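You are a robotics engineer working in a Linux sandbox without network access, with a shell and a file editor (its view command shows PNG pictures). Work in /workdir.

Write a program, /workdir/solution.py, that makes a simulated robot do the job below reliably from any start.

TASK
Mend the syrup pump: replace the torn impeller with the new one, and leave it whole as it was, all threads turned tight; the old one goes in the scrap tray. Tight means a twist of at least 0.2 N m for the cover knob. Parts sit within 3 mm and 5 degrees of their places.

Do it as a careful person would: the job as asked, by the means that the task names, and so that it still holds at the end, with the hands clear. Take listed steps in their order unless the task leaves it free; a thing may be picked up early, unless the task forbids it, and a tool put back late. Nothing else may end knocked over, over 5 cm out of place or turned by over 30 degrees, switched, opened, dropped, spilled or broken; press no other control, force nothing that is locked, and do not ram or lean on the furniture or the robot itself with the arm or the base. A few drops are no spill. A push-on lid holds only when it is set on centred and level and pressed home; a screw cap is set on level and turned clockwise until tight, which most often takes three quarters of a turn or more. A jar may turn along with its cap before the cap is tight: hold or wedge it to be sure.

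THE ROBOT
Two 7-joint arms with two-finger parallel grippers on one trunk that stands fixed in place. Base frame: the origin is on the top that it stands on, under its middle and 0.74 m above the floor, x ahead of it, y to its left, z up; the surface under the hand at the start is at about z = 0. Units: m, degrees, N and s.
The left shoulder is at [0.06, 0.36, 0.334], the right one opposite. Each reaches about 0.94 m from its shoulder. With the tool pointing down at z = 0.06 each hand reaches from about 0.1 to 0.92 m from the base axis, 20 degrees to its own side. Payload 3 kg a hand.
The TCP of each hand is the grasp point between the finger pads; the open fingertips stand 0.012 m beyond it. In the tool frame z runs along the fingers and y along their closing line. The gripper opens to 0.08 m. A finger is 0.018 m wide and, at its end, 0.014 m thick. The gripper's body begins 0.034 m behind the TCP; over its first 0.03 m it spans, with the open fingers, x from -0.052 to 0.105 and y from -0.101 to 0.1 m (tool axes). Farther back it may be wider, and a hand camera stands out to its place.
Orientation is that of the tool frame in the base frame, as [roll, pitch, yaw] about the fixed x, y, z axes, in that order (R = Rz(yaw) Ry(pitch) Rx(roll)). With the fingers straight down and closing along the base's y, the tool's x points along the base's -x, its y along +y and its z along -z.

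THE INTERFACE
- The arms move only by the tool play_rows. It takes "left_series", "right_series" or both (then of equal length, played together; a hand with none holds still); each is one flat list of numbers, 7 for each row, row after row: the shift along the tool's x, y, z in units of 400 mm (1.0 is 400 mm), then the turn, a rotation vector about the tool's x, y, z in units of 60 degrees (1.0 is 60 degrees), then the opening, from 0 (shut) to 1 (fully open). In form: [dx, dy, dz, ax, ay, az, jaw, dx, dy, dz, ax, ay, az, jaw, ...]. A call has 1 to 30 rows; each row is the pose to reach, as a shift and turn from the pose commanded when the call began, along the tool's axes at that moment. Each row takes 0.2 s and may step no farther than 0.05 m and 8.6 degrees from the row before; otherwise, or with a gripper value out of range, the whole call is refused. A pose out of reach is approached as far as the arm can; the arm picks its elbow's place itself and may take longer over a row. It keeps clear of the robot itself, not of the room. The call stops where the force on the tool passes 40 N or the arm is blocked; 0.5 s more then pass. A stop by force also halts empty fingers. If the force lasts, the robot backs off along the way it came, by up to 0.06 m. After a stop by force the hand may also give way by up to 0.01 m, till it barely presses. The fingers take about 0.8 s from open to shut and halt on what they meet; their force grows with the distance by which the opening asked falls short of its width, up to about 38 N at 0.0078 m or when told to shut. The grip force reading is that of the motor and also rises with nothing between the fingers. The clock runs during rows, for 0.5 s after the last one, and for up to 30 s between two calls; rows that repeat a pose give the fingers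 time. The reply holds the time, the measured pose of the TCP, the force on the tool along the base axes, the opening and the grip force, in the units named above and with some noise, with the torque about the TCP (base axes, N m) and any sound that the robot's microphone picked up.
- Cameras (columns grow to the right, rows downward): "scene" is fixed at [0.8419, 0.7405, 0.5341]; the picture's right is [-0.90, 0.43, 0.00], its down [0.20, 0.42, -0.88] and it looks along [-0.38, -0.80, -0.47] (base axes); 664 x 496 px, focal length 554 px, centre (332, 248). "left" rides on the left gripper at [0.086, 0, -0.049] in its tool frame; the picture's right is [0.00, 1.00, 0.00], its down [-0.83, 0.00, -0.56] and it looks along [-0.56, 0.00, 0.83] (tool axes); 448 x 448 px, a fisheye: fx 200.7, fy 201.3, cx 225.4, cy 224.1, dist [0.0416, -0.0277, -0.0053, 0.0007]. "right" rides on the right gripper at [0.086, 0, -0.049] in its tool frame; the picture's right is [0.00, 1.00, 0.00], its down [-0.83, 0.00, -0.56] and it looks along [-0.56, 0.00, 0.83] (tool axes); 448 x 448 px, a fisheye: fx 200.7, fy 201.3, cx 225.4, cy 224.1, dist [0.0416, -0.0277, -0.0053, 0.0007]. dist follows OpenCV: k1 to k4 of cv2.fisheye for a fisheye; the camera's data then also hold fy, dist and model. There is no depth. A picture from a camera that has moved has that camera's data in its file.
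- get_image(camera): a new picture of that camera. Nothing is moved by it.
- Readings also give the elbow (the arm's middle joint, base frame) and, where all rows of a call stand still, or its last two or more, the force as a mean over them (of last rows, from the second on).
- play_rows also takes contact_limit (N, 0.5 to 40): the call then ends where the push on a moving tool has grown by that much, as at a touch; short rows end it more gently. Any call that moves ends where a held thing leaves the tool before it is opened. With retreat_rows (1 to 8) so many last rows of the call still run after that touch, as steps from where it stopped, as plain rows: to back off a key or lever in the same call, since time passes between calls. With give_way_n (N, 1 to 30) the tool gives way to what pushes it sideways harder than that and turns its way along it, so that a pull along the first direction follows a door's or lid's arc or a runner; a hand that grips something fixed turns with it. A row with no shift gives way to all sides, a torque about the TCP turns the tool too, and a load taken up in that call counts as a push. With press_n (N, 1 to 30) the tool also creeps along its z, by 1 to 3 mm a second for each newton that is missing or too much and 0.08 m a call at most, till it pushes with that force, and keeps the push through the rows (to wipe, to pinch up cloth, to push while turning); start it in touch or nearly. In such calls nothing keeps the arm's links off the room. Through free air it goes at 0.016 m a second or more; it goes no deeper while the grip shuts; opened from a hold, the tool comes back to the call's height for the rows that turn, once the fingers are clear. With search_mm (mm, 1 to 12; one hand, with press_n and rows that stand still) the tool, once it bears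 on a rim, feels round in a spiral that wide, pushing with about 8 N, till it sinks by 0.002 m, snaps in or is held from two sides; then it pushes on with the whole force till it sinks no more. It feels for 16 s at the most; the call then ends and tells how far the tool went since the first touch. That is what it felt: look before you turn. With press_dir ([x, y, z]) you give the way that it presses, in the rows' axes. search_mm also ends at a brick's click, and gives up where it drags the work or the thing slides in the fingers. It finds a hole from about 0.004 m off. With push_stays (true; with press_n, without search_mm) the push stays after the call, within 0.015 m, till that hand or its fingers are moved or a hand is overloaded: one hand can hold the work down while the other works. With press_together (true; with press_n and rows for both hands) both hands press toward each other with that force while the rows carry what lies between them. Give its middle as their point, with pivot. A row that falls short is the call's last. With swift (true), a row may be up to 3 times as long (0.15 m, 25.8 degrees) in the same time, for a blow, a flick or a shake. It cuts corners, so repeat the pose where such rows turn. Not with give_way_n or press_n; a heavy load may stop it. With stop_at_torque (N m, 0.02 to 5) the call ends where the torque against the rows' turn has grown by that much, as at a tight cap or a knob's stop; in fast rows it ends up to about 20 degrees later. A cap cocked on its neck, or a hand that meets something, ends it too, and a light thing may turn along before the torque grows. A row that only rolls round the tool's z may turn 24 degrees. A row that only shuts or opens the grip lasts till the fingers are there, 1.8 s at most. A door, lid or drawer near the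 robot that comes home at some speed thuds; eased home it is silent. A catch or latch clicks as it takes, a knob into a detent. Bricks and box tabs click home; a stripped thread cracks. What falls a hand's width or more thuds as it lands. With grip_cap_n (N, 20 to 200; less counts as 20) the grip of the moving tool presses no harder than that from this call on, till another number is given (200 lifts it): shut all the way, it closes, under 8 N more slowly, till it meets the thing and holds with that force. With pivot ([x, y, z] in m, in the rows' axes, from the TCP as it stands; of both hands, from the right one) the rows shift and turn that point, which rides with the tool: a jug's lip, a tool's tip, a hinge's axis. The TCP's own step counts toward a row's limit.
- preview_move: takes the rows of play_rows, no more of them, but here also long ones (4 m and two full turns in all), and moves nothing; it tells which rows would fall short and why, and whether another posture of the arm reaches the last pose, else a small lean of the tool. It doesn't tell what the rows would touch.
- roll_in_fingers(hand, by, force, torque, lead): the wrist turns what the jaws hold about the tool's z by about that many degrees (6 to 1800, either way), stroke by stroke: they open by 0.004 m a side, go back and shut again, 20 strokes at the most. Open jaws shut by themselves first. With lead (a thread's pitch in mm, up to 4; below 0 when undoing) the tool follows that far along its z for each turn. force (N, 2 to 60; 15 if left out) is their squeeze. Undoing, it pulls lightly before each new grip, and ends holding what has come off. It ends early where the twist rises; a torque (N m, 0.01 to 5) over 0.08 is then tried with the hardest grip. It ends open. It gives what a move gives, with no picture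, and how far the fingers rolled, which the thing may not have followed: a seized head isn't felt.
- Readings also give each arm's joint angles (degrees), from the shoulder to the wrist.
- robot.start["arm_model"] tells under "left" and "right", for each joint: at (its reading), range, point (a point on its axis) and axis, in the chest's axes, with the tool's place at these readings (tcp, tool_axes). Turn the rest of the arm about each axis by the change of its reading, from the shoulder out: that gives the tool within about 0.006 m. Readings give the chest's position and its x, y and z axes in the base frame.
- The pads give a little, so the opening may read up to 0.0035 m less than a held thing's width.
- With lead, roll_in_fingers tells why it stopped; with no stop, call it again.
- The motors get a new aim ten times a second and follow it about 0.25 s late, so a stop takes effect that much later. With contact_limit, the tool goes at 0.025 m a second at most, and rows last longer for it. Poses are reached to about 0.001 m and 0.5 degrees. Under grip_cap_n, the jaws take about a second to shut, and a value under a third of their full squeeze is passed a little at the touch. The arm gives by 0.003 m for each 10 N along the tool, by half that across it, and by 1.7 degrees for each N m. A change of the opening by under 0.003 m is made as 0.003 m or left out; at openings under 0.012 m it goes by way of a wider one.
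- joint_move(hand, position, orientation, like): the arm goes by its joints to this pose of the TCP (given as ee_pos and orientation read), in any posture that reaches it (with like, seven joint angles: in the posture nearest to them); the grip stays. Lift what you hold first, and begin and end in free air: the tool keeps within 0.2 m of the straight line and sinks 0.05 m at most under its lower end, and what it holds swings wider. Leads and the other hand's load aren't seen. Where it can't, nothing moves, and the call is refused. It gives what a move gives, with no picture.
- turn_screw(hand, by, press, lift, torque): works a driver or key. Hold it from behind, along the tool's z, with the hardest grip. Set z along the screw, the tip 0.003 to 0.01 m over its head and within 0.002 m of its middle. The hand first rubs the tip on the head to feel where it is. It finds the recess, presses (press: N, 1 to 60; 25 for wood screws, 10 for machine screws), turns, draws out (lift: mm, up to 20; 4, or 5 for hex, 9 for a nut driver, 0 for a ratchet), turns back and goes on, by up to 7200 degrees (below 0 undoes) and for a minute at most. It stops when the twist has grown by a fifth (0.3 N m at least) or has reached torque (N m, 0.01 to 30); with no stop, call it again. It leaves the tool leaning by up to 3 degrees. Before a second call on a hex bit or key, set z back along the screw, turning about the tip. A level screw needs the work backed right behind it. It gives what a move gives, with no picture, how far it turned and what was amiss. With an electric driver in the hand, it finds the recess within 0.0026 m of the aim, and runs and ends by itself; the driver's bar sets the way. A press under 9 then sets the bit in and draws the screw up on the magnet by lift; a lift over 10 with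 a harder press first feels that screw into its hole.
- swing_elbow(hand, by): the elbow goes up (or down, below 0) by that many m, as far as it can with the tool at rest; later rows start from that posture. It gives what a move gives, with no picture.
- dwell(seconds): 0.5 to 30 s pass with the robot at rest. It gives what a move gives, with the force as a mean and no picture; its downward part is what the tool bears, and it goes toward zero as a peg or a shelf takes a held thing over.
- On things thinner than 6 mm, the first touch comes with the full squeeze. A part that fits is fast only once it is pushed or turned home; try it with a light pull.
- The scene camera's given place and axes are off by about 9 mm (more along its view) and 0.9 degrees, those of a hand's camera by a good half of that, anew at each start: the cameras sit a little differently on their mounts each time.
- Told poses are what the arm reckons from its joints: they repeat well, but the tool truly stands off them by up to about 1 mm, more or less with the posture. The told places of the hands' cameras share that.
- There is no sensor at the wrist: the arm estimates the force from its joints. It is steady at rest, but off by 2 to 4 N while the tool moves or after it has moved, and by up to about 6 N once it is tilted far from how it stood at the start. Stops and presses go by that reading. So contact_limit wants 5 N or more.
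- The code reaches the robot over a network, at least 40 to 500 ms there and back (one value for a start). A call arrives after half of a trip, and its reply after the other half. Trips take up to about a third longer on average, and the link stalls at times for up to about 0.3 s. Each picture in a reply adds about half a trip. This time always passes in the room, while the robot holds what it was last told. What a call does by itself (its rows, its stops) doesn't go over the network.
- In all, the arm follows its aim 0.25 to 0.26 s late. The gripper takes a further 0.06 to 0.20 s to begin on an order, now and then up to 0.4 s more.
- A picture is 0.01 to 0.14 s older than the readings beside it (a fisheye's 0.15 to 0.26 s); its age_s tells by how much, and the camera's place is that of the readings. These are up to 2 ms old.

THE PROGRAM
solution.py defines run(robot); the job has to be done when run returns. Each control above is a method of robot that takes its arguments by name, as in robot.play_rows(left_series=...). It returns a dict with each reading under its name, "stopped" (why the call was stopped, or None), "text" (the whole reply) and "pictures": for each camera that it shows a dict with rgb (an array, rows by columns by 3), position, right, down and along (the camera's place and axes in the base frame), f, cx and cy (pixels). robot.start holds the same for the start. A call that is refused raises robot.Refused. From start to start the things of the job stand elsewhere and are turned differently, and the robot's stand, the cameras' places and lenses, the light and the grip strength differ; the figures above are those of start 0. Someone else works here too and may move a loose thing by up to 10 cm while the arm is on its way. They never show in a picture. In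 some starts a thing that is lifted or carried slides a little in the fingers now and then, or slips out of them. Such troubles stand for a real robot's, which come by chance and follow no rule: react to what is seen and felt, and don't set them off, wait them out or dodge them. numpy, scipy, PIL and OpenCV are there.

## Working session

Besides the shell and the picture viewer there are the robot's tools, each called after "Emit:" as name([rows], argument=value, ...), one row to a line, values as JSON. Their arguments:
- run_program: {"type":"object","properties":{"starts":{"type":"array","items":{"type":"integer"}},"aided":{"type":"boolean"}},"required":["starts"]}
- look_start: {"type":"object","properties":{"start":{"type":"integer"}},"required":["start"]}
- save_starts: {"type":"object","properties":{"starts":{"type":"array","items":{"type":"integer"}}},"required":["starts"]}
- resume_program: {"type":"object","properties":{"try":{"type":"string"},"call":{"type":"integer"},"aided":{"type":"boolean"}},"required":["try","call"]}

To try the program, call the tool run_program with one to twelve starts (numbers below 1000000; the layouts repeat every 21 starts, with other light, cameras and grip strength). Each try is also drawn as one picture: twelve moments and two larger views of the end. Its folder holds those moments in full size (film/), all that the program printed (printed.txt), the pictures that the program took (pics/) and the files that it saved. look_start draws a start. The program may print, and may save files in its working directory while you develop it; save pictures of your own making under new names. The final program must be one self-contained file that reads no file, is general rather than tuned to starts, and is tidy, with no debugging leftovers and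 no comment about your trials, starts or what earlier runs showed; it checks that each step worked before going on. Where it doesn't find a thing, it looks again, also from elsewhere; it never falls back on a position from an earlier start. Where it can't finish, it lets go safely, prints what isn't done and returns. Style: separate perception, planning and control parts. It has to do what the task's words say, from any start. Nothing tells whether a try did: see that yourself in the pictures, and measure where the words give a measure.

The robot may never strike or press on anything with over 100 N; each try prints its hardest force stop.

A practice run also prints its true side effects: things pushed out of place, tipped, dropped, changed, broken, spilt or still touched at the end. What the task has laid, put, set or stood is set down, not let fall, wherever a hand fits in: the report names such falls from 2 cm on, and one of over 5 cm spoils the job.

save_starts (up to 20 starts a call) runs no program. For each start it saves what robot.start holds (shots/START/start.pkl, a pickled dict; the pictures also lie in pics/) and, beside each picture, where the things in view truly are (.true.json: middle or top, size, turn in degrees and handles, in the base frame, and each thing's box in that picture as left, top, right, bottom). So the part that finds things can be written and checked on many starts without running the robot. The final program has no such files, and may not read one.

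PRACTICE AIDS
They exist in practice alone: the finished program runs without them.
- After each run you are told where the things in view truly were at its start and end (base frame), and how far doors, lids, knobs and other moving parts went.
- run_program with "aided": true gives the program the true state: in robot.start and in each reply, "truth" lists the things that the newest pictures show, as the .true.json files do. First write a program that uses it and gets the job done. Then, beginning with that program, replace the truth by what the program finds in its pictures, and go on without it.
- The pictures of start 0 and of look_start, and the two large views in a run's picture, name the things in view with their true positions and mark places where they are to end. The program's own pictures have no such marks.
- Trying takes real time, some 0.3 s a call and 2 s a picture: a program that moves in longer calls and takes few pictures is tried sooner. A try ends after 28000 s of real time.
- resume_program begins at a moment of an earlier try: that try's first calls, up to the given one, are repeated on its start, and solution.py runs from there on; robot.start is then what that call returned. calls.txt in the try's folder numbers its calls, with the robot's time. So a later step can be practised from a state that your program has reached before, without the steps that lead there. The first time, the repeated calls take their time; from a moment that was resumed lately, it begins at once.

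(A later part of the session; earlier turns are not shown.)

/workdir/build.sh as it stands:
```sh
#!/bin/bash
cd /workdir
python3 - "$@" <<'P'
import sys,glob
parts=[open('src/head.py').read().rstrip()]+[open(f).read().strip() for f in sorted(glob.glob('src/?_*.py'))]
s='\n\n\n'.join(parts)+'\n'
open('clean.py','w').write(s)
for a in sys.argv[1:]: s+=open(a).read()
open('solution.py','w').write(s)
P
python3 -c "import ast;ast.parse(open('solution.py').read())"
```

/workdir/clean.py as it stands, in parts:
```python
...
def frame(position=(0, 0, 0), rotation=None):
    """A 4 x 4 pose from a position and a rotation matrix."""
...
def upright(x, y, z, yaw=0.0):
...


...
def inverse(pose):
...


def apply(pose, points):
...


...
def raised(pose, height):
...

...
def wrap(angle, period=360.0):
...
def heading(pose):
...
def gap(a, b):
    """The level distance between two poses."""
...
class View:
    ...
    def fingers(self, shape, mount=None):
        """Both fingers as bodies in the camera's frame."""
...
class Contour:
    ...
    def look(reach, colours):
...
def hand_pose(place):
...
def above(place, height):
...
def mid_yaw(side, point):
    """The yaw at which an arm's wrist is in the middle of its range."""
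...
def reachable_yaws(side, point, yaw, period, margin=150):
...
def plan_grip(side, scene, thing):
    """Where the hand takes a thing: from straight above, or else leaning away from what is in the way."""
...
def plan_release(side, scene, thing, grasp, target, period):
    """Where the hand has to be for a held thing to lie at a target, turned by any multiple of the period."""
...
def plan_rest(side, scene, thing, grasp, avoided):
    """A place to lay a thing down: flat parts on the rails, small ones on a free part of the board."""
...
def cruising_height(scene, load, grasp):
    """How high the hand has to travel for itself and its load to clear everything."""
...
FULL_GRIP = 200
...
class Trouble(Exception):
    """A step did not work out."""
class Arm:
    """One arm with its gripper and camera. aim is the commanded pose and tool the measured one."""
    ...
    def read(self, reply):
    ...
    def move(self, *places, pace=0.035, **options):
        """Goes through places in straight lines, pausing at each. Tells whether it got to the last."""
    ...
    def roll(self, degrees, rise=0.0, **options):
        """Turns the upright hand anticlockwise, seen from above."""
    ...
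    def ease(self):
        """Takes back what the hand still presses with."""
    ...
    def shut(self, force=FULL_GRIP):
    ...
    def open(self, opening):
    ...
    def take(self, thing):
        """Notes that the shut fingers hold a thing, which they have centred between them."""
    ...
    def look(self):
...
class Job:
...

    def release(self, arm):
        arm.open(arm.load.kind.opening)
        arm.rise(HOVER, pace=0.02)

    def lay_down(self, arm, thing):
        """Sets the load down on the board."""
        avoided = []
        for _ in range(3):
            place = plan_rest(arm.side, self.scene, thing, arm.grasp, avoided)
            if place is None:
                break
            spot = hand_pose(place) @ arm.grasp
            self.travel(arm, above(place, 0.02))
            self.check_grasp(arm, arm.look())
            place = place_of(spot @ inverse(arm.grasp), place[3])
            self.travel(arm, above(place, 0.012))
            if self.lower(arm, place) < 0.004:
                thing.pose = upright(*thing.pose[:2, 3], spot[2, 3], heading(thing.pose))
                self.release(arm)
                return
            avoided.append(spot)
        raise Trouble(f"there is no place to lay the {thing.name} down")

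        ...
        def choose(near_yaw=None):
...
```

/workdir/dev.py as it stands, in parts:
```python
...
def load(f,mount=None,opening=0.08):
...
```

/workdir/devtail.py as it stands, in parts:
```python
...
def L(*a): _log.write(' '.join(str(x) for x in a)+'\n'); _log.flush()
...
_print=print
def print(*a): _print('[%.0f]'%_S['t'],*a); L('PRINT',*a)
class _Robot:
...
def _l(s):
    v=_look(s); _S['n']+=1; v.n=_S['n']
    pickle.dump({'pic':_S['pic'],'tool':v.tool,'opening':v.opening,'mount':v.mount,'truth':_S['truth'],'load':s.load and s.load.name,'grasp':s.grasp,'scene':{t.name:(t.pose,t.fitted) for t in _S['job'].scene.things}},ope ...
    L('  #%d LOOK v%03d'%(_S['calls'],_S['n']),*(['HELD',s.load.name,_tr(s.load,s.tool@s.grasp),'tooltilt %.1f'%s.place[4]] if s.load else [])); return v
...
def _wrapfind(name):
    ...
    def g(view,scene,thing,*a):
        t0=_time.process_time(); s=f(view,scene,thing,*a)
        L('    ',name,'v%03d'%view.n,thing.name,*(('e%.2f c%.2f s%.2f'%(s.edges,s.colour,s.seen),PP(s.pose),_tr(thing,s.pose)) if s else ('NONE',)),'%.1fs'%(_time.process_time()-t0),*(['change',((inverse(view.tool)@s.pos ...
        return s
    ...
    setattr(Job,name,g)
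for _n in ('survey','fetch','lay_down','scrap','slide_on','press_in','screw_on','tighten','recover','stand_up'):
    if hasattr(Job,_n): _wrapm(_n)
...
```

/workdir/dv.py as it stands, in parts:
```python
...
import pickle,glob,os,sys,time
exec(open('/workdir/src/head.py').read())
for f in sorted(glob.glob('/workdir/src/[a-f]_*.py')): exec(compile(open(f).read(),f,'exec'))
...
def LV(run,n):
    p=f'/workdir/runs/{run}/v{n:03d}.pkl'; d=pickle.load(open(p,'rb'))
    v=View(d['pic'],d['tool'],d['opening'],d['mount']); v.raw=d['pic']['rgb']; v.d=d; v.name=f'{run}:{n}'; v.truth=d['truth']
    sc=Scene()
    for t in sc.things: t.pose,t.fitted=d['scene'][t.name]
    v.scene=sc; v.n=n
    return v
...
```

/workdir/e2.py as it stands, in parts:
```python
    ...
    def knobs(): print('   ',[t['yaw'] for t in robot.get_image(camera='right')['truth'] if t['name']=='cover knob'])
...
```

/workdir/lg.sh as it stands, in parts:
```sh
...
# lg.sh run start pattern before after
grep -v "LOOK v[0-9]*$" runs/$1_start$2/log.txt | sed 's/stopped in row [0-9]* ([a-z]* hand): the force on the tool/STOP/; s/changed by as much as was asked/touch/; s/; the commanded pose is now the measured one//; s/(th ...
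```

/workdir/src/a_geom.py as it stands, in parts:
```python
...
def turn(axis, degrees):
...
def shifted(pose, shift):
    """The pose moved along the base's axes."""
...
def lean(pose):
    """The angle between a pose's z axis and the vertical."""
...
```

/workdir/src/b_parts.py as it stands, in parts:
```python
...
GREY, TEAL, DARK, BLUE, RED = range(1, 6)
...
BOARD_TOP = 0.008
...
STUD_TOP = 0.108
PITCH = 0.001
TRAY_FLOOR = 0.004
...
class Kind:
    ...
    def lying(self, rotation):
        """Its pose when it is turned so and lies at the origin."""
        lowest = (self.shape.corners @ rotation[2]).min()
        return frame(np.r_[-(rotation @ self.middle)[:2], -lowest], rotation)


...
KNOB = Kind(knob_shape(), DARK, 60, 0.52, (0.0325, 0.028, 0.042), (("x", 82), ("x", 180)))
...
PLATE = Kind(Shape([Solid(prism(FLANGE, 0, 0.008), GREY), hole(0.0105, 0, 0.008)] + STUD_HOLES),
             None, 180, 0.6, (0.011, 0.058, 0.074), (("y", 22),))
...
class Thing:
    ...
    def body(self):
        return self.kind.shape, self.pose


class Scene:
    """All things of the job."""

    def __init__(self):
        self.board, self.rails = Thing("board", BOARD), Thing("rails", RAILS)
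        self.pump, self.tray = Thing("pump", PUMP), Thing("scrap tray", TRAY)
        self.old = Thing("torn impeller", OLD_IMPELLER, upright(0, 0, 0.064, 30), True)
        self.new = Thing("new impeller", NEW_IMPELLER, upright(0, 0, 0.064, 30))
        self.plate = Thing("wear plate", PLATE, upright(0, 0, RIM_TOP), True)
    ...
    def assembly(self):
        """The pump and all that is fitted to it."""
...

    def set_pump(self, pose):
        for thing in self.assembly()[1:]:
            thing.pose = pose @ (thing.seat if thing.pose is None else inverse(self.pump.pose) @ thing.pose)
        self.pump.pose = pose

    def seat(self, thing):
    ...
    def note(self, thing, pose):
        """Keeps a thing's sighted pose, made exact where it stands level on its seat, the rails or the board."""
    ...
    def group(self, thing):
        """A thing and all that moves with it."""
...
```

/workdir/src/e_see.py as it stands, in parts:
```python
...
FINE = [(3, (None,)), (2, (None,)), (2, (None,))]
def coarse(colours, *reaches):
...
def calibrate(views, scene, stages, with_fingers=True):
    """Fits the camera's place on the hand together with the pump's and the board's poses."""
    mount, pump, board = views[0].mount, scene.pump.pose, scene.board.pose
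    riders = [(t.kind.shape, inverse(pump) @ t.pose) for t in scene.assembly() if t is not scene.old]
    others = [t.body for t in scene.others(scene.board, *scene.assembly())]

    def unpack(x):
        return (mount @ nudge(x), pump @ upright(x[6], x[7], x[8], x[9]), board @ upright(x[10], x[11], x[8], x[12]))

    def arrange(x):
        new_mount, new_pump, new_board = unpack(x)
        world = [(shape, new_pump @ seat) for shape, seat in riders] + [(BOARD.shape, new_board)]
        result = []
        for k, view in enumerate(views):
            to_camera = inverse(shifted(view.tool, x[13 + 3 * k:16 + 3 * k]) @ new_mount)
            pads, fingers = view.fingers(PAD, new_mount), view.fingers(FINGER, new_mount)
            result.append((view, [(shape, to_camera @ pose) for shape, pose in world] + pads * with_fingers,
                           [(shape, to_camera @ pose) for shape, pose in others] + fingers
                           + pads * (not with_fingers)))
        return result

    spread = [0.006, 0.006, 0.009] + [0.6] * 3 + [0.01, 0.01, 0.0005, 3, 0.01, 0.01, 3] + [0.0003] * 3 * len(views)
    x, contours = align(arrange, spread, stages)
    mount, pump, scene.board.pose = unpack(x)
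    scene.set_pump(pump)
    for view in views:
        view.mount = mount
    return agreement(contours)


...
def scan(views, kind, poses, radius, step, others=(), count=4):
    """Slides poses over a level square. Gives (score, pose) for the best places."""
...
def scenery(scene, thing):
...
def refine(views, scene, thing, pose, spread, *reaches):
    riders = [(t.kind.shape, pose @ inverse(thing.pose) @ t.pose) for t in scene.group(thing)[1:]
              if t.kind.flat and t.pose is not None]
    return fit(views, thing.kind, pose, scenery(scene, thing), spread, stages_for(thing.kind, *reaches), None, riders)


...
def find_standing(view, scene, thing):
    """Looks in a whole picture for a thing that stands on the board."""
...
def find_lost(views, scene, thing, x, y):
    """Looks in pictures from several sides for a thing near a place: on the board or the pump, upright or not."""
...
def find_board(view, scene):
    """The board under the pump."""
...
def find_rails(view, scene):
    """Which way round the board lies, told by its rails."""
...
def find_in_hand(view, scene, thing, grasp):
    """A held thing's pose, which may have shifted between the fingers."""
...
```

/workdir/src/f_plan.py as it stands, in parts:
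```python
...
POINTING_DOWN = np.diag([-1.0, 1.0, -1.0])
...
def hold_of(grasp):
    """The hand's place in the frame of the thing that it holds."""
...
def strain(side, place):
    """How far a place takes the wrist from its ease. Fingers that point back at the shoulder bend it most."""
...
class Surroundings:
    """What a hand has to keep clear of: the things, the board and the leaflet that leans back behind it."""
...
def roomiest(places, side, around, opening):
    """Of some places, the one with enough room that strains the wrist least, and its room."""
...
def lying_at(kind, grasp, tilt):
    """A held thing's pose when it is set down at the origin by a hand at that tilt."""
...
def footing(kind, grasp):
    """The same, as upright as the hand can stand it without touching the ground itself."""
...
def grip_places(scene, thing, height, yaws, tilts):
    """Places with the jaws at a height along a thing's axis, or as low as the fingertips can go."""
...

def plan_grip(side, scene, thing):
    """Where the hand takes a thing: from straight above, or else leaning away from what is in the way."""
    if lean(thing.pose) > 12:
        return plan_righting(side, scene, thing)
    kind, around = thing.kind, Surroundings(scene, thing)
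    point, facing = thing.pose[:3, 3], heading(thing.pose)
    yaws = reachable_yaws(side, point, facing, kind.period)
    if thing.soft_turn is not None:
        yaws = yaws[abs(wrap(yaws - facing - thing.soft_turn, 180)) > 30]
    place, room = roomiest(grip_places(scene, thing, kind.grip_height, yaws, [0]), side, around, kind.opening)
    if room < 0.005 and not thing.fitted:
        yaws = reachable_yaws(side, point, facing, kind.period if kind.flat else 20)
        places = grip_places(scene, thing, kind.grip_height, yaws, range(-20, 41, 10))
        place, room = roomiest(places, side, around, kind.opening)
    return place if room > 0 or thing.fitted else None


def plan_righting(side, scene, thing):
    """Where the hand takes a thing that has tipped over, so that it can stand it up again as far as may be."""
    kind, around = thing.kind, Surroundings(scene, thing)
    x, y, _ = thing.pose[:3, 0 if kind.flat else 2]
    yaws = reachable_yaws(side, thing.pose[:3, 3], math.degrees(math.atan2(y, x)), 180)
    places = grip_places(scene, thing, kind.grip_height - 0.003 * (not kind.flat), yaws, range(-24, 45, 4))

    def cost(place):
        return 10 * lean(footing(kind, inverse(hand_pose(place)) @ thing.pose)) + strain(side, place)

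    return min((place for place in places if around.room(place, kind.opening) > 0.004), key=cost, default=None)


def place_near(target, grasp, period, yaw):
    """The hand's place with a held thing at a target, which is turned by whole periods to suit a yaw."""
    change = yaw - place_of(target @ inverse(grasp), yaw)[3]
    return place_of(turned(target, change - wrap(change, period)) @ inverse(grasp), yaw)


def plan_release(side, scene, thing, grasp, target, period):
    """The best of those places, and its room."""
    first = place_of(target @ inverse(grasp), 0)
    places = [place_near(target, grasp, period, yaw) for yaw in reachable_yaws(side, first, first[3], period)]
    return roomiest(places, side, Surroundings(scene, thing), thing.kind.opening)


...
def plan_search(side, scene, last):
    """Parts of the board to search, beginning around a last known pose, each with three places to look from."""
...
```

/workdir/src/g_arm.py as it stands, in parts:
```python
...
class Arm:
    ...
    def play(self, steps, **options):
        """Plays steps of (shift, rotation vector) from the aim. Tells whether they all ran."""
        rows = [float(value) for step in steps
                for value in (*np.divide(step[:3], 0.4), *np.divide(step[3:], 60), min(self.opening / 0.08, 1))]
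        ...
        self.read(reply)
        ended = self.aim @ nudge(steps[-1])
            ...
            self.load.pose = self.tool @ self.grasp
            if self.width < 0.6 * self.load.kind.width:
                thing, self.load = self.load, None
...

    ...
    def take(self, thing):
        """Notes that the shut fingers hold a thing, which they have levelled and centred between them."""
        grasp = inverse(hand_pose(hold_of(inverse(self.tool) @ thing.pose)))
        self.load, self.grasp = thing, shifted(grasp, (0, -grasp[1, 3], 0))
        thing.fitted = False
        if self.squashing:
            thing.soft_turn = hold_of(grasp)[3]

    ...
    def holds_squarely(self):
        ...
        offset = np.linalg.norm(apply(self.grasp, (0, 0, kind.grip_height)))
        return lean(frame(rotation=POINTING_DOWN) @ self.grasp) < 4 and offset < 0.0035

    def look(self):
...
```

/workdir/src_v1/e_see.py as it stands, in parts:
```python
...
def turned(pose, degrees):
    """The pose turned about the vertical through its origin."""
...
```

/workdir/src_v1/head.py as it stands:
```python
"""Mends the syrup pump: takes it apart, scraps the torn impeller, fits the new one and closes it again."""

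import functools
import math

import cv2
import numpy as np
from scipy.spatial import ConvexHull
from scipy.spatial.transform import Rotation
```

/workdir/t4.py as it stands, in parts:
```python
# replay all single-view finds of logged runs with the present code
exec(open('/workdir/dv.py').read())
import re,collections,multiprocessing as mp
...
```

```bash
cd /workdir; python3 - <<'E'
def sub(p,a,b):
    s=open(p).read(); assert s.count(a)==1,(p,a,s.count(a)); open(p,'w').write(s.replace(a,b))
p='src/b_parts.py'
sub(p,'''    def set_pump(self, pose):
        for thing in self.assembly()[1:]:
            thing.pose = pose @ (thing.seat if thing.pose is None else inverse(self.pump.pose) @ thing.pose)
        self.pump.pose = pose
''','''    def on_pump(self, thing):
        """A fitted thing's pose in the pump's frame."""
        return thing.seat if thing.pose is None else inverse(self.pump.pose) @ thing.pose

    def set_pump(self, pose):
        for thing in self.assembly()[1:]:
            thing.pose = pose @ self.on_pump(thing)
        self.pump.pose = pose
''')
p='src/e_see.py'
sub(p,"    riders = [(t.kind.shape, pose @ inverse(thing.pose) @ t.pose) for t in scene.group(thing)[1:]\n              if t.kind.flat and t.pose is not None]\n",
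"    riders = [(t.kind.shape, pose @ scene.on_pump(t)) for t in scene.group(thing)[1:] if t.kind.flat]\n")
sub(p,"(t.kind.shape, inverse(pump) @ t.pose) for t","(t.kind.shape, scene.on_pump(t)) for t")
E
cat > src/h_job.py <<'E'
# ---------------------------------------------------------------------------
# The job
# ---------------------------------------------------------------------------

ATTEMPTS = 8
HOVER = 0.04
TIGHTENING_GRIP = 26
LOOKOUTS = ((0.58, 0.02), (0.58, 0.22), (0.48, -0.08), (0.66, 0.12))


class Job:
    def __init__(self, robot):
        self.scene = Scene()
        self.left, self.right = Arm(robot, "left"), Arm(robot, "right")
        self.to_do = []

    # Getting about and looking

    def travel(self, arm, place):
        height = cruising_height(self.scene, arm.load, arm.grasp) if self.scene.pump.pose is not None else 0.25
        arm.travel(place, height)

    def park(self, arm):
        self.travel(arm, (0.46, arm.side * 0.42, 0.33, 0, 0))

    def look_from(self, arm, place):
        self.travel(arm, place)
        return arm.look()

    def survey(self, arm):
        """Finds the pump, its board and what stands on it, and how the arm's camera sits on its mount."""
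        scene = self.scene
        for x, y in LOOKOUTS:
            arm.opening = 0.08
            overview = self.look_from(arm, (x, arm.side * y, 0.3, 0, 15))
            sighting = find_standing(overview, scene, scene.pump)
            if not sighting:
                continue
            yaw = 90 if scene.pump.pose is None else heading(scene.pump.pose)
            scene.set_pump(upright(*sighting.pose[:2, 3], BOARD_TOP, yaw + wrap(heading(sighting.pose) - yaw, 180)))
            board = find_board(overview, scene)
            if board is None:
                continue
            scene.board.pose = board
            calibrate([overview], scene, coarse((TEAL, GREY), 12, 8, 4), False)
            arm.mount, arm.opening = overview.mount, 0.044
            x, y = scene.pump.pose[:2, 3]
            views = [overview] + [self.look_from(arm, (x + ahead, y, 0.18, -arm.side * yaw, tilt))
                                  for ahead, yaw, tilt in ((0.02, 0, 20), (0, 180, 0), (0, 90, 0))]
            calibrate(views, scene, coarse((TEAL, GREY), 16, 10, 6, 4), False)
            if calibrate(views, scene, FINE) > 0.65:
                arm.mount = overview.mount
                scene.rails.pose = find_rails(overview, scene)
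                for thing in (scene.tray, scene.new):
                    sighting = find_standing(overview, scene, thing)
                    if sighting:
                        scene.note(thing, sighting.pose)
                return
        raise Trouble("the pump was not found")

    def search(self, arm, thing):
        """Looks for a thing from several sides: around its last place, then all over the board."""
        if not arm.load:
            arm.opening = 0.08
        for x, y, places in plan_search(arm.side, self.scene, arm.tool if thing.pose is None else thing.pose):
            sighting = find_lost([self.look_from(arm, place) for place in places], self.scene, thing, x, y)
            if sighting:
                self.scene.note(thing, sighting.pose)
                return
        raise Trouble(f"the {thing.name} was not found")

    def confirm(self, arm, thing, view):
        """Finds a thing in a picture, or else searches for it. Tells whether it was seen where expected."""
        scene = self.scene
        if thing.fitted and not self.confirm(arm, scene.pump, view):
            return False
        sighting = (find_on_seat if thing.fitted else find_near)(view, scene, thing)
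        if not sighting:
            self.search(arm, thing)
            return False
        moved = gap(thing.pose, sighting.pose)
        scene.note(thing, sighting.pose)
        return moved < 0.01

    def grip_place(self, arm, thing):
        place = plan_grip(arm.side, self.scene, thing)
        if place is None:
            raise Trouble(f"there is no room for the hand at the {thing.name}")
        return place

    def observe(self, arm, thing):
        """Hovers over a thing and measures its pose from close by."""
        if thing.lost or thing.pose is None:
            self.search(arm, thing)
        for _ in range(3):
            arm.opening = thing.kind.opening
            if self.confirm(arm, thing, self.look_from(arm, above(self.grip_place(arm, thing), HOVER))):
                return

    def inspect_seat(self, arm, thing):
        """Looks at a thing on the pump, and gives how far it stands over its seat."""
        self.observe(arm, thing)
        if not thing.fitted:
            raise Trouble(f"the {thing.name} is not on its seat")
        return thing.pose[2, 3] - self.scene.seat(thing)[2, 3]

    # Taking things

    def grip(self, arm, thing, place, force=FULL_GRIP):
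        """Lowers the open hand to a place and shuts it on a thing."""
        arm.opening = thing.kind.opening
        self.travel(arm, above(place, HOVER))
        if not arm.move(above(place, 0.012), place, pace=0.008, contact_limit=14):
            if arm.tool[2, 3] - place[2] > 0.0025:
                raise Trouble(f"the fingers met something on the way to the {thing.name}")
            arm.rise(0.001)
        self.shut_on(arm, thing, force)

    def shut_on(self, arm, thing, force=FULL_GRIP):
        arm.shut(force)
        if not -0.0055 < arm.width - thing.kind.width < 0.004:
            raise Trouble(f"the fingers did not get hold of the {thing.name}")

    def fetch(self, arm, thing):
        """Takes a thing up, from the pump or from wherever it lies."""
        scene = self.scene
        self.observe(arm, thing)
        place = self.grip_place(arm, thing)
        lift = 0.045 if thing.fitted and thing.kind is not KNOB else 0.014
        if thing.fitted and thing.kind is KNOB:
            self.unscrew(arm, thing, place)
        else:
            if thing.fitted and thing is scene.old:
                scene.new.seat = turned(thing.seat, heading(thing.pose) - heading(scene.seat(thing)))
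            self.grip(arm, thing, place)
        arm.take(thing)
        if not arm.rise(lift, pace=0.004):
            raise Trouble(f"the {thing.name} did not come up")

    def unscrew(self, arm, knob, place):
        """Undoes a knob stroke by stroke till it follows a light pull."""
        yaws = reachable_yaws(arm.side, place, place[3], 60, 158)
        span = yaws[-1] - yaws[0]
        self.grip(arm, knob, np.r_[place[:3], yaws[0], 0])
        for _ in range(math.ceil(9 * 360 / span)):
            arm.roll(span, PITCH * span / 360)
            height = arm.tool[2, 3]
            arm.rise(0.003)
            if arm.tool[2, 3] - height > 0.0018:
                knob.pose = upright(*knob.pose[:2, 3], arm.tool[2, 3] - KNOB.grip_height, arm.place[3])
                return
            arm.rise(-0.003)
            arm.open(KNOB.opening)
            arm.roll(-span)
            self.shut_on(arm, knob)
        raise Trouble(f"the {knob.name} does not come off")

    # Putting things down

    def check_grasp(self, arm, view):
        """Measures how the load sits in the fingers. Tells whether the picture showed that."""
        sighting = not arm.squashing and find_in_hand(view, self.scene, arm.load, arm.grasp)
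        if sighting:
            arm.grasp, arm.load.pose = inverse(view.tool) @ sighting.pose, sighting.pose
        return bool(sighting)

    def lower(self, arm, place, pace=0.004):
        """Lowers the load till it bears, and gives how far the hand then is over the place."""
        arm.move(above(place, -0.003), pace=pace, contact_limit=9)
        arm.ease()
        return arm.tool[2, 3] - place[2]

    def release(self, arm):
        arm.open(arm.load.kind.opening)
        arm.rise(HOVER, pace=0.02)

    def lay_down(self, arm, thing):
        """Sets the load down on the board."""
        kind, avoided = thing.kind, []
        for _ in range(3):
            spot, place = plan_rest(arm.side, self.scene, thing, arm.grasp, avoided)
            if spot is None:
                break
            self.check_grasp(arm, self.look_from(arm, above(place, 0.02)))
            place = place_near(spot @ footing(kind, arm.grasp), arm.grasp, 180 if kind.flat else 1, place[3])
            self.travel(arm, above(place, 0.012))
            if self.lower(arm, place) < 0.006:
                thing.pose = upright(*thing.pose[:2, 3], spot[2, 3], heading(thing.pose))
                self.release(arm)
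                return
            avoided.append(spot)
        raise Trouble(f"there is no place to lay the {thing.name} down")

    def scrap(self, arm, thing):
        """Sets the load down in the scrap tray."""
        scene, lying = self.scene, lying_at(thing.kind, arm.grasp, 0)
        if scene.tray.pose is None:
            self.search(arm, scene.tray)
        for attempt in range(4):
            target = raised(scene.tray.pose, TRAY_FLOOR) @ lying
            place, _ = plan_release(arm.side, scene, thing, arm.grasp, target, 30)
            if self.confirm(arm, scene.tray, self.look_from(arm, above(place, 0.05))) or attempt > 1:
                place = place_near(raised(scene.tray.pose, TRAY_FLOOR) @ lying, arm.grasp, 1, place[3])
                self.travel(arm, above(place, 0.03))
                if self.lower(arm, place) < 0.012:
                    self.release(arm)
                    return
        raise Trouble("the torn impeller could not be set into the tray")

    # Fitting things to the pump

    def line_up(self, arm, thing, clearance, choose):
        """Holds the load squarely right over its seat, and gives the hand's place with it seated.

        choose(yaw) gives that place: the best one without a yaw, else the one nearest to it.
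        """
        hidden = 0
        for attempt in range(8):
            if not arm.holds_squarely or hidden == 1:
                self.lay_down(arm, thing)
                self.fetch(arm, thing)
                if not arm.holds_squarely:
                    continue
            place = choose(None)
            view = self.look_from(arm, above(place, clearance))
            if not self.confirm(arm, self.scene.pump, view) and attempt < 5:
                continue
            hidden = 0 if self.check_grasp(arm, view) else hidden + 1
            better = choose(place[3])
            if (arm.holds_squarely and hidden != 1 and np.linalg.norm(better[:3] - place[:3]) < 0.002
                    and abs(better[3:] - place[3:]).max() < 3):
                self.travel(arm, above(better, clearance - 0.004))
                return better
        raise Trouble(f"the {thing.name} could not be lined up")

    def seated_place(self, arm, yaw):
        """The hand's place with the load on its seat, turned as the seat demands."""
        seat, period = self.scene.seat(arm.load), arm.load.kind.period
        if yaw is None:
            return plan_release(arm.side, self.scene, arm.load, arm.grasp, seat, period)[0]
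        return place_near(seat, arm.grasp, period, yaw)

    def let_go_on_seat(self, arm, thing):
        """Releases the load on the pump, and gives how far it is then seen over its seat."""
        thing.fitted = True
        self.release(arm)
        return self.inspect_seat(arm, thing)

    def slide_on(self, arm, thing):
        """Lowers the plate or the cover over both studs."""
        clearance = STUD_TOP - thing.seat[2, 3] + 0.009
        for _ in range(3):
            place = self.line_up(arm, thing, clearance, functools.partial(self.seated_place, arm))
            if self.lower(arm, place, 0.003) < 0.005:
                if self.let_go_on_seat(arm, thing) > 0.0015:
                    raise Trouble(f"the {thing.name} does not lie flat")
                return
            arm.rise(clearance, pace=0.005)
        self.lay_down(arm, thing)
        raise Trouble(f"the {thing.name} does not go over the studs")

    def press_in(self, arm, thing):
        """Sets the new impeller on its shaft and presses it home."""
        place = self.line_up(arm, thing, 0.044, functools.partial(self.seated_place, arm))
        missing = self.lower(arm, place, 0.003)
        for force in (30, 35):
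            arm.rise(-missing - 0.016, pace=max((missing + 0.016) / 27.5, 0.0012), contact_limit=force)
            arm.ease()
            missing = arm.tool[2, 3] - place[2]
            if missing < 0.001:
                break
        if missing > 0.006:
            arm.rise(0.045, pace=0.004)
            self.lay_down(arm, thing)
            raise Trouble("the new impeller does not go onto the shaft")
        if self.let_go_on_seat(arm, thing) > 0.0012:
            raise Trouble("the new impeller is not home")

    def screw_on(self, arm, knob):
        """Starts a knob on its stud, runs it down and tightens it."""
        def wound_back(_):
            seat = self.scene.seat(knob)[:3, 3]
            place = np.r_[seat, mid_yaw(arm.side, seat) + 150, 0]
            place[:3] -= hand_pose(place)[:3, :3] @ arm.grasp[:3, 3]
            return place

        seated = self.line_up(arm, knob, STUD_TOP - knob.seat[2, 3] + 0.009, wound_back)
        if self.lower(arm, above(seated, 0.006), 0.002) > 0.0016:
            arm.rise(0.015)
            raise Trouble(f"the {knob.name} missed its stud")
        arm.roll(-300, press_n=5)
        height = arm.tool[2, 3]
        arm.ease()
        arm.rise(0.004)
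        if arm.tool[2, 3] - height > 0.002:
            raise Trouble(f"the {knob.name} did not take the thread")
        knob.fitted = True
        arm.open(KNOB.opening)
        arm.move(np.r_[seated[:2], height, arm.place[3], 0])
        while height > seated[2] + 0.0012:
            arm.roll(300)
            self.shut_on(arm, knob, TIGHTENING_GRIP)
            arm.roll(-300, -PITCH * 300 / 360)
            arm.open(KNOB.opening)
            height -= PITCH * 300 / 360
        knob.pose = self.scene.seat(knob)
        arm.rise(HOVER, pace=0.02)
        self.tighten(arm, knob)

    def tighten(self, arm, knob):
        """Turns a knob with a measured grip till it is seen to stay behind the fingers."""
        before = None
        for _ in range(10):
            rise = self.inspect_seat(arm, knob)
            yaw = heading(knob.pose)
            if before is not None and abs(wrap(yaw - before, 60)) < 10:
                if rise > 0.0015:
                    raise Trouble(f"the {knob.name} jams before it is down")
                return
            point = apply(knob.pose, (0, 0, KNOB.grip_height))
            self.grip(arm, knob, np.r_[point, reachable_yaws(arm.side, point, yaw, 60, 158)[-1], 0], TIGHTENING_GRIP)
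            arm.roll(-210, -min(rise, PITCH / 2))
            self.release(arm, knob)
            before = yaw
        raise Trouble(f"the {knob.name} does not get tight")

    # The whole job

    def transfer(self, arm, thing, deliver):
        """Fetches a thing and delivers it, beginning again when something goes wrong."""
        for _ in range(ATTEMPTS):
            try:
                if not arm.load:
                    self.fetch(arm, thing)
                deliver(arm, thing)
                return
            except Trouble as trouble:
                print(f"Setback: {trouble}.")
                self.back_off(arm, thing)
        raise Trouble(f"the {thing.name} could not be handled")

    def back_off(self, arm, thing):
        """Frees the hand after a setback. A loose thing is then looked for afresh."""
        with contextlib.suppress(Trouble):
            if not arm.load:
                thing.lost = not thing.fitted
                arm.open(max(arm.width + 0.006, thing.kind.opening))
            arm.rise(0.03)

    def mend(self):
        scene, left, right = self.scene, self.left, self.right
        shell = scene.knobs + [scene.cover, scene.plate]
        steps = [(right, thing, self.lay_down, f"taking off the {thing.name}") for thing in shell]
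        steps += [(left, scene.old, self.scrap, "scrapping the torn impeller"),
                  (left, scene.new, self.press_in, "fitting the new impeller")]
        steps += [(right, thing, self.screw_on if thing.kind is KNOB else self.slide_on,
                   f"putting back the {thing.name}") for thing in shell[::-1]]
        self.to_do = [words for *_, words in steps]
        working, surveyed = None, []
        for arm, thing, deliver, words in steps:
            if arm is not working:
                self.park(left if arm is right else right)
                working = arm
            if arm not in surveyed:
                self.survey(arm)
                surveyed.append(arm)
            self.transfer(arm, thing, deliver)
            self.to_do.remove(words)

    def finish(self, arm):
        """Sets down whatever a hand still holds and takes it away."""
        if arm.load:
            self.lay_down(arm, arm.load)
        elif arm.opening == 0:
            arm.open(0.08)
        self.park(arm)


def run(robot):
    job = Job(robot)
    for step in (job.mend, functools.partial(job.finish, job.right), functools.partial(job.finish, job.left)):
        try:
            step()
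        except (Trouble, robot.Refused) as trouble:
            print(f"Stopped: {trouble}.")
    print("Not done: " + ", ".join(job.to_do) + "." if job.to_do else "The pump is mended.")
E
python3 - <<'E'
def sub(p,a,b,n=1):
    s=open(p).read(); assert s.count(a)==n,(p,a,s.count(a)); open(p,'w').write(s.replace(a,b))
p='/workdir/src/h_job.py'
sub(p,'''    def release(self, arm):
        arm.open(arm.load.kind.opening)''','''    def release(self, arm, thing):
        arm.open(thing.kind.opening)''')
sub(p,"self.release(arm)\n","self.release(arm, thing)\n",3)
sub('/workdir/src/head.py',"import functools","import contextlib\nimport functools")
p='/workdir/devtail.py'
sub(p,"'scene':{t.name:(t.pose,t.fitted) for t in _S['job'].scene.things}","'scene':{t.name:(t.pose,t.fitted) for t in _S['job'].scene.things},'lost':[t.name for t in _S['job'].scene.things if t.lost]")
sub(p,"L('    ',name,'v%03d'%view.n,","L('    ',name,'v%03d'%(view[0] if isinstance(view,list) else view).n,")
sub(p,"'tighten','recover','stand_up')","'tighten','back_off','search')")
sub('/workdir/dv.py',"    v.scene=sc; v.n=n","    for t in sc.things: t.lost=t.name in d.get('lost',[])\n    v.scene=sc; v.n=n")
E
./build.sh devtail.py; python3 -m pyflakes clean.py 2>&1 | head; awk 'length>120' clean.py
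```

```text
python3.13: No module named pyflakes
    poses = [thing.pose] + [pose for _, pose in scan([view], thing.kind, poses, 4 * step, step, scenery(scene, thing), 1)]
```

```bash
cd /workdir; python3 - <<'E'
def sub(p,a,b,n=1):
    s=open(p).read(); assert s.count(a)==n,(p,a,s.count(a)); open(p,'w').write(s.replace(a,b))
sub('src/e_see.py','''    poses = [thing.pose] + [pose for _, pose in scan([view], thing.kind, poses, 4 * step, step, scenery(scene, thing), 1)]
''','''    found = scan([view], thing.kind, poses, 4 * step, step, scenery(scene, thing), 1)
    poses = [thing.pose] + [pose for _, pose in found]
''')
sub('src/h_job.py',"above(seated, 0.006), 0.002) > 0.0016","above(seated, 0.006), 0.002) > 0.003")
E
./build.sh devtail.py; cat > /tmp/a.py <<'E'
exec(open('/workdir/dv.py').read())
# offline check of the planning + find_lost code paths
vs=[LV('015_start20',n) for n in (2,3,4)]
v=LV('015_start20',5); sc=v.scene
for w in vs: w.mount=v.mount
for th in (sc.knobs[0],sc.cover,sc.new,sc.pump):
    t0=time.process_time(); x,y=th.pose[:2,3]
    was=th.fitted; th.fitted=False; th.lost=th is not sc.pump
    s=find_lost(vs,sc,th,x,y)
    print(th.name,s and (round(s.score,2),(s.pose[:3,3]*1e3).round(1),round(heading(s.pose),1),round(lean(s.pose),1)),(th.pose[:3,3]*1e3).round(1),'%.1fs'%(time.process_time()-t0))
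    if s: sc.note(th,s.pose); print('  ',th.fitted,(th.pose[:3,3]*1e3).round(1))
k=sc.knobs[0]; k.fitted=False
for az in (0,70,140,210,280):
  for deg in (82,180):
    k.pose=upright(0.45,-0.12,0.008,az)@KNOB.lying(turn('x',deg)); t0=time.process_time()
    p=plan_grip(-1,sc,k); g=inverse(hand_pose(p))@k.pose; spot,q=plan_rest(-1,sc,k,g,[])
    print(az,deg,p,round(lean(footing(KNOB,g))),q,'%.1fs'%(time.process_time()-t0))
k=sc.new
for az in (0,100):
  for deg in (35,90):
    k.pose=upright(0.42,0.14,0.008,az)@k.kind.lying(turn('y',deg))
    p=plan_grip(1,sc,k); g=inverse(hand_pose(p))@k.pose; spot,q=plan_rest(1,sc,k,g,[])
    print(az,deg,p,round(lean(footing(k.kind,g))),q)
E
python3 /tmp/a.py
```

```text
right knob (np.float64(0.65), array([524.6, -26.2, 108.1]), 119.5, 0.0) [524.5 -26.1 108. ] 16.8s
   True [524.5 -26.1 108.1]
cover (np.float64(0.85), array([524.8,  19.9, 100. ]), 89.7, 0.1) [524.7  19.9 100. ] 17.4s
   True [524.7  19.9 100. ]
new impeller (np.float64(0.83), array([524.7, 198.9,   7.5]), 21.8, 1.2) [524.3 197.2   8. ] 3.3s
   False [524.7 198.9   8. ]
pump (np.float64(0.67), array([524.5,  19.9,   6.6]), 89.5, 0.0) [524.7  19.9   8. ] 2.0s
   False [524.5  19.9   6.6]
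0 82 [  0.45  -0.13   0.02  90.   -24.  ] 4 [  0.45  -0.14   0.04 -60.3   53.54] 0.4s
0 180 [  0.45  -0.12   0.02  90.   -24.  ] 116 [  0.43  -0.13   0.03 -60.3   40.  ] 0.3sTraceback (most recent call last):
  File "/tmp/a.py", line 16, in <module>
    p=plan_grip(-1,sc,k); g=inverse(hand_pose(p))@k.pose; spot,q=plan_rest(-1,sc,k,g,[])
                                    ~~~~~~~~~^^^
  File "/workdir/src/f_plan.py", line 17, in hand_pose
    return frame(place[:3], turn("z", place[3]) @ POINTING_DOWN @ turn("y", place[4]))
                 ~~~~~^^^^
TypeError: 'NoneType' object is not subscriptable
```

```bash
cd /workdir; python3 - <<'E'
def sub(p,a,b,n=1):
    s=open(p).read(); assert s.count(a)==n,(p,a,s.count(a)); open(p,'w').write(s.replace(a,b))
p='src/b_parts.py'
sub(p,"lowest = (self.shape.corners @ rotation[2]).min()","lowest = min((self.shape.corners @ rotation[2]).min(), 0)")
sub(p,'''        return self.kind.shape, self.pose
''','''        return self.kind.shape, self.pose

    @property
    def toppled(self):
        return self.pose is not None and lean(self.pose) > 12

    @property
    def opening(self):
        """How far the jaws open around it."""
        return max(self.kind.opening, 0.056 * self.toppled)
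''')
p='src/f_plan.py'
s=open(p).read()
a=s.index('def plan_grip('); b=s.index('def place_near(')
s=s[:a]+'''def plan_grip(side, scene, thing):
    """Where the hand takes a thing: in the best way if there is room for that, else in any way that has room."""
    kind, around = thing.kind, Surroundings(scene, thing)
    place = (righting_grip if thing.toppled else square_grip)(side, scene, thing, around)
    if place is None:
        height = kind.middle[2] if thing.toppled and not kind.flat else kind.grip_height
        yaws = reachable_yaws(side, thing.pose[:3, 3], heading(thing.pose), 180 if kind is PLATE else 20)
        places = grip_places(scene, thing, height, yaws, range(-20, 41, 10))
        place, room = roomiest(places, side, around, thing.opening)
        if room < 0:
            return None
    return place


def square_grip(side, scene, thing, around):
    """The grip from straight above, with the jaws on two faces that do not squash."""
    kind, facing = thing.kind, heading(thing.pose)
    yaws = reachable_yaws(side, thing.pose[:3, 3], facing, kind.period)
    if thing.soft_turn is not None:
        yaws = yaws[abs(wrap(yaws - facing - thing.soft_turn, 180)) > 30]
    place, room = roomiest(grip_places(scene, thing, kind.grip_height, yaws, [0]), side, around, thing.opening)
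    return place if room > 0.005 or thing.fitted else None


def righting_grip(side, scene, thing, around):
    """The grip across a toppled thing's axis from which the hand can best stand it up again."""
    kind = thing.kind
    x, y, _ = thing.pose[:3, 0 if kind is PLATE else 2]
    yaws = reachable_yaws(side, thing.pose[:3, 3], math.degrees(math.atan2(y, x)), 180)
    places = grip_places(scene, thing, kind.grip_height - 0.003 * (not kind.flat), yaws, range(-24, 45, 4))

    def cost(place):
        return 10 * lean(footing(kind, inverse(hand_pose(place)) @ thing.pose)) + strain(side, place)

    return min((place for place in places if around.room(place, thing.opening) > 0.004), key=cost, default=None)


'''+s[b:]
s=s.replace("Surroundings(scene, thing), thing.kind.opening)","Surroundings(scene, thing), thing.opening)")
open(p,'w').write(s)
p='src/g_arm.py'
sub(p,"0.6 * self.load.kind.width","0.45 * self.load.kind.width")
sub(p,'''        """Notes that the shut fingers hold a thing, which they have levelled and centred between them."""
        grasp = inverse(hand_pose(hold_of(inverse(self.tool) @ thing.pose)))
        self.load, self.grasp = thing, shifted(grasp, (0, -grasp[1, 3], 0))
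        thing.fitted = False
''','''        """Notes that the shut fingers hold a thing. Across its axis they level and centre it between them."""
        grasp = inverse(self.tool) @ thing.pose
        if abs(grasp[1, 2]) < 0.3:
            grasp = inverse(hand_pose(hold_of(grasp)))
            grasp[1, 3] = 0
        self.load, self.grasp, thing.fitted = thing, grasp, False
''')
sub(p,'''        return lean(frame(rotation=POINTING_DOWN) @ self.grasp) < 4 and offset < 0.0035
''','''        return self.spans(kind) and lean(frame(rotation=POINTING_DOWN) @ self.grasp) < 4 and offset < 0.0035

    def spans(self, kind):
        """Whether the shut jaws stand as far apart as they should on a thing."""
        return -0.0055 < self.width - kind.width < 0.004
''')
p='src/h_job.py'
s=open(p).read()
s=s.replace("thing.kind.opening","thing.opening")
open(p,'w').write(s)
sub(p,"        if not -0.0055 < arm.width - thing.kind.width < 0.004:","        if not (arm.spans(thing.kind) if thing.fitted else arm.width > thing.kind.width / 2):")
sub(p,"if self.lower(arm, place) < 0.006:\n                thing.pose = upright(*thing.pose[:2, 3], spot[2, 3], heading(thing.pose))\n                self.release(arm, thing)\n",
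"if self.lower(arm, place) < 0.01:\n                self.release(arm, thing)\n                thing.pose = upright(*thing.pose[:2, 3], spot[2, 3], heading(thing.pose))\n")
E
./build.sh devtail.py; cat > /tmp/a.py <<'E'
exec(open('/workdir/dv.py').read())
v=LV('015_start20',5); sc=v.scene
k=sc.knobs[0]; k.fitted=False
for xy in ((0.45,-0.12),(0.455,0.0),(0.53,-0.075),(0.595,0.03)):
 for az in (0,70,140):
    k.pose=upright(*xy,0.008,az)@KNOB.lying(turn('x',82)); t0=time.process_time()
    p=plan_grip(-1,sc,k)
    if p is None: print(xy,az,None); continue
    g=inverse(hand_pose(p))@k.pose; spot,q=plan_rest(-1,sc,k,g,[])
    print(xy,az,p,round(lean(footing(KNOB,g))),q,'%.1fs'%(time.process_time()-t0))
 k.pose=upright(*xy,0.008,az); print(' upright',plan_grip(-1,sc,k))
k=sc.new
for az in (0,100):
  for deg in (35,90):
    k.pose=upright(0.42,0.14,0.008,az)@k.kind.lying(turn('y',deg))
    p=plan_grip(1,sc,k); g=inverse(hand_pose(p))@k.pose; spot,q=plan_rest(1,sc,k,g,[])
    print(az,deg,p,round(lean(footing(k.kind,g))),q)
E
python3 /tmp/a.py
```

```text
(0.45, -0.12) 0 [  0.45  -0.13   0.02  90.   -24.  ] 4 [  0.45  -0.14   0.04 -60.3   53.54] 0.4s
(0.45, -0.12) 70 [ 0.45 -0.12  0.02 70.    0.  ] 82 [ 0.45 -0.15  0.02 59.7  -0.  ] 1.3s
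(0.45, -0.12) 140 [ 0.46 -0.11  0.02 50.    0.  ] 57 [  0.43  -0.12   0.03 119.7  -25.23] 0.3s
 upright [ 0.45 -0.12  0.04 80.    0.  ]
(0.455, 0.0) 0 None
(0.455, 0.0) 70 None
(0.455, 0.0) 140 None
 upright None
(0.53, -0.075) 0 [  0.53  -0.09   0.02  90.   -24.  ] 4 [  0.45  -0.14   0.04 -60.3   53.54] 0.2s
(0.53, -0.075) 70 None
(0.53, -0.075) 140 None
 upright None
(0.595, 0.03) 0 None
(0.595, 0.03) 70 None
(0.595, 0.03) 140 None
 upright None
0 35 [   0.43    0.14    0.04 -180.      0.  ] 0 [ 0.46  0.16  0.04 59.7  35.  ]
0 90 [   0.43    0.14    0.03 -180.    -16.  ] 17 [ 0.45  0.15  0.04 59.7  56.92]
100 35 [  0.42   0.15   0.05 -80.    20.  ] 0 [ 0.44  0.16  0.04 59.7  55.  ]
100 90 [   0.42    0.14    0.03 -180.      0.  ] 86 [   0.41    0.18    0.03 -180.3   -23.08]
```

```bash
cd /workdir; for f in runs/01[2-5]_*/log.txt; do grep -B3 "left the tool" $f | sed "s|^|${f:5:11} |" | sed 's/F \[.*\] Tz [-0-9.]* //; s/stopped in row/ROW/; s/ ([a-z]* hand): the held thing left the tool//' | cut -c1-130; done
```

```text
014_start18   #73 129.8 r rows2  (525.1 -75.9 150.2 y177.6 t-0.1) w 0.0261 39.2  
014_start18   #74 131.1 r rows4  (525.0 -75.6 162.9 y177.6 t-0.1) w 0.0261 39.0  
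014_start18 LAY_DOWN right right knob
014_start18   #75 134.8 r rows22  (462.5 -176.7 187.1 y73.2 t-0.3) w 0.0 27.7 ROW 17; the commanded pose is now the measured one h
015_start18   #233 412.8 r rows1 {'grip_cap_n': 200} (634.1 -230.8 38.2 y89.6 t-0.3) w 0.0319 38.9  
015_start18   #234 414.3 r rows5  (633.9 -230.8 53.5 y89.6 t-0.3) w 0.0319 39.1  
015_start18 SLIDE_ON right cover
015_start18   #235 416.5 r rows21  (607.7 -181.9 153.7 y89.5 t-0.5) w 0.0 30.3 ROW 9; the commanded pose is now the measured one h
015_start31   #132 258.6 r rows1 {'grip_cap_n': 200} (524.6 20.0 123.7 y89.4 t0.1) w 0.0317 41.5  
015_start31   #133 261.8 r rows13  (525.0 20.0 168.8 y89.4 t0.1) w 0.0317 41.7  
015_start31 LAY_DOWN right cover
015_start31   #134 264.9 r rows21  (634.2 -180.5 150.0 y89.4 t-0.0) w 0.0 29.7 ROW 14; the commanded pose is now the measured one 
015_start31 --
015_start31   #221 429.2 r rows2  (534.3 -179.9 66.5 y89.9 t0.1) w 0.0742 0.0  
015_start31   #222 431.8 r rows8 {'contact_limit': 14} (534.5 -180.0 25.9 y90.0 t0.1) w 0.0742 0.0  
015_start31   #223 433.5 r rows1 {'grip_cap_n': 200} (534.4 -180.0 25.9 y90.0 t0.1) w 0.0571 41.5  
015_start31   #224 435.3 r rows5  (534.4 -180.1 41.6 y90.0 t0.1) w 0.0262 0.0 ROW 5; the commanded pose is now the measured one 
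```

```bash
cd /workdir; python3 - <<'E'
def sub(p,a,b,n=1):
    s=open(p).read(); assert s.count(a)==n,(p,a,s.count(a)); open(p,'w').write(s.replace(a,b))
sub('src/g_arm.py',"            if self.width < 0.45 * self.load.kind.width:","            if self.width < 0.45 * self.load.kind.width or \"left the tool\" in (reply[\"stopped\"] or \"\"):")
E
cat > devdrop.py <<'E'

# ---- development: let things go on purpose to exercise the recovery ----
_rng=[None]; _P=0.4; _dropped={}
_take=Arm.take
def _tk(s,thing):
    was=thing.fitted; _take(s,thing)
    if _rng[0] is None: _rng[0]=np.random.default_rng(int(s.robot.start['pictures']['scene']['rgb'].sum()))
    key=(thing.name,was); _S['drop']=None
    if key not in _dropped:
        _dropped[key]=1
        if _rng[0].random()<_P: _S['drop']=_S['t']+(_rng[0].uniform(1.5,5.5) if was else _rng[0].uniform(2.5,7.5))
Arm.take=_tk
_pr=_Robot.play_rows
def _p(s,**k):
    h='left' if 'left_series' in k else 'right'; arm=getattr(_S['job'],h); rows=np.array(k[h+'_series']).reshape(-1,7)
    if not arm.load: _S['drop']=None
    if _S.get('drop') and len(k)==1 and len(rows)>3 and _S['t']+0.2*len(rows)>_S['drop']:
        i=int(np.clip((_S['drop']-_S['t'])/0.2,0,len(rows)-3)); _S['drop']=None
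        rows=rows[:i+3].copy(); rows[i:,6]=min(1,(arm.width+0.01)/0.08)
        L('DEVDROP',arm.load.name); _print('DEVDROP',arm.load.name)
        _pr(s,**{h+'_series':rows.ravel().tolist()})
        r=dict(_pr(s,**{h+'_series':[0.0]*7})); r['stopped']='the held thing left the tool'; return r
    return _pr(s,**k)
_Robot.play_rows=_p
E
./build.sh devtail.py devdrop.py
```

```text
(no output)
```

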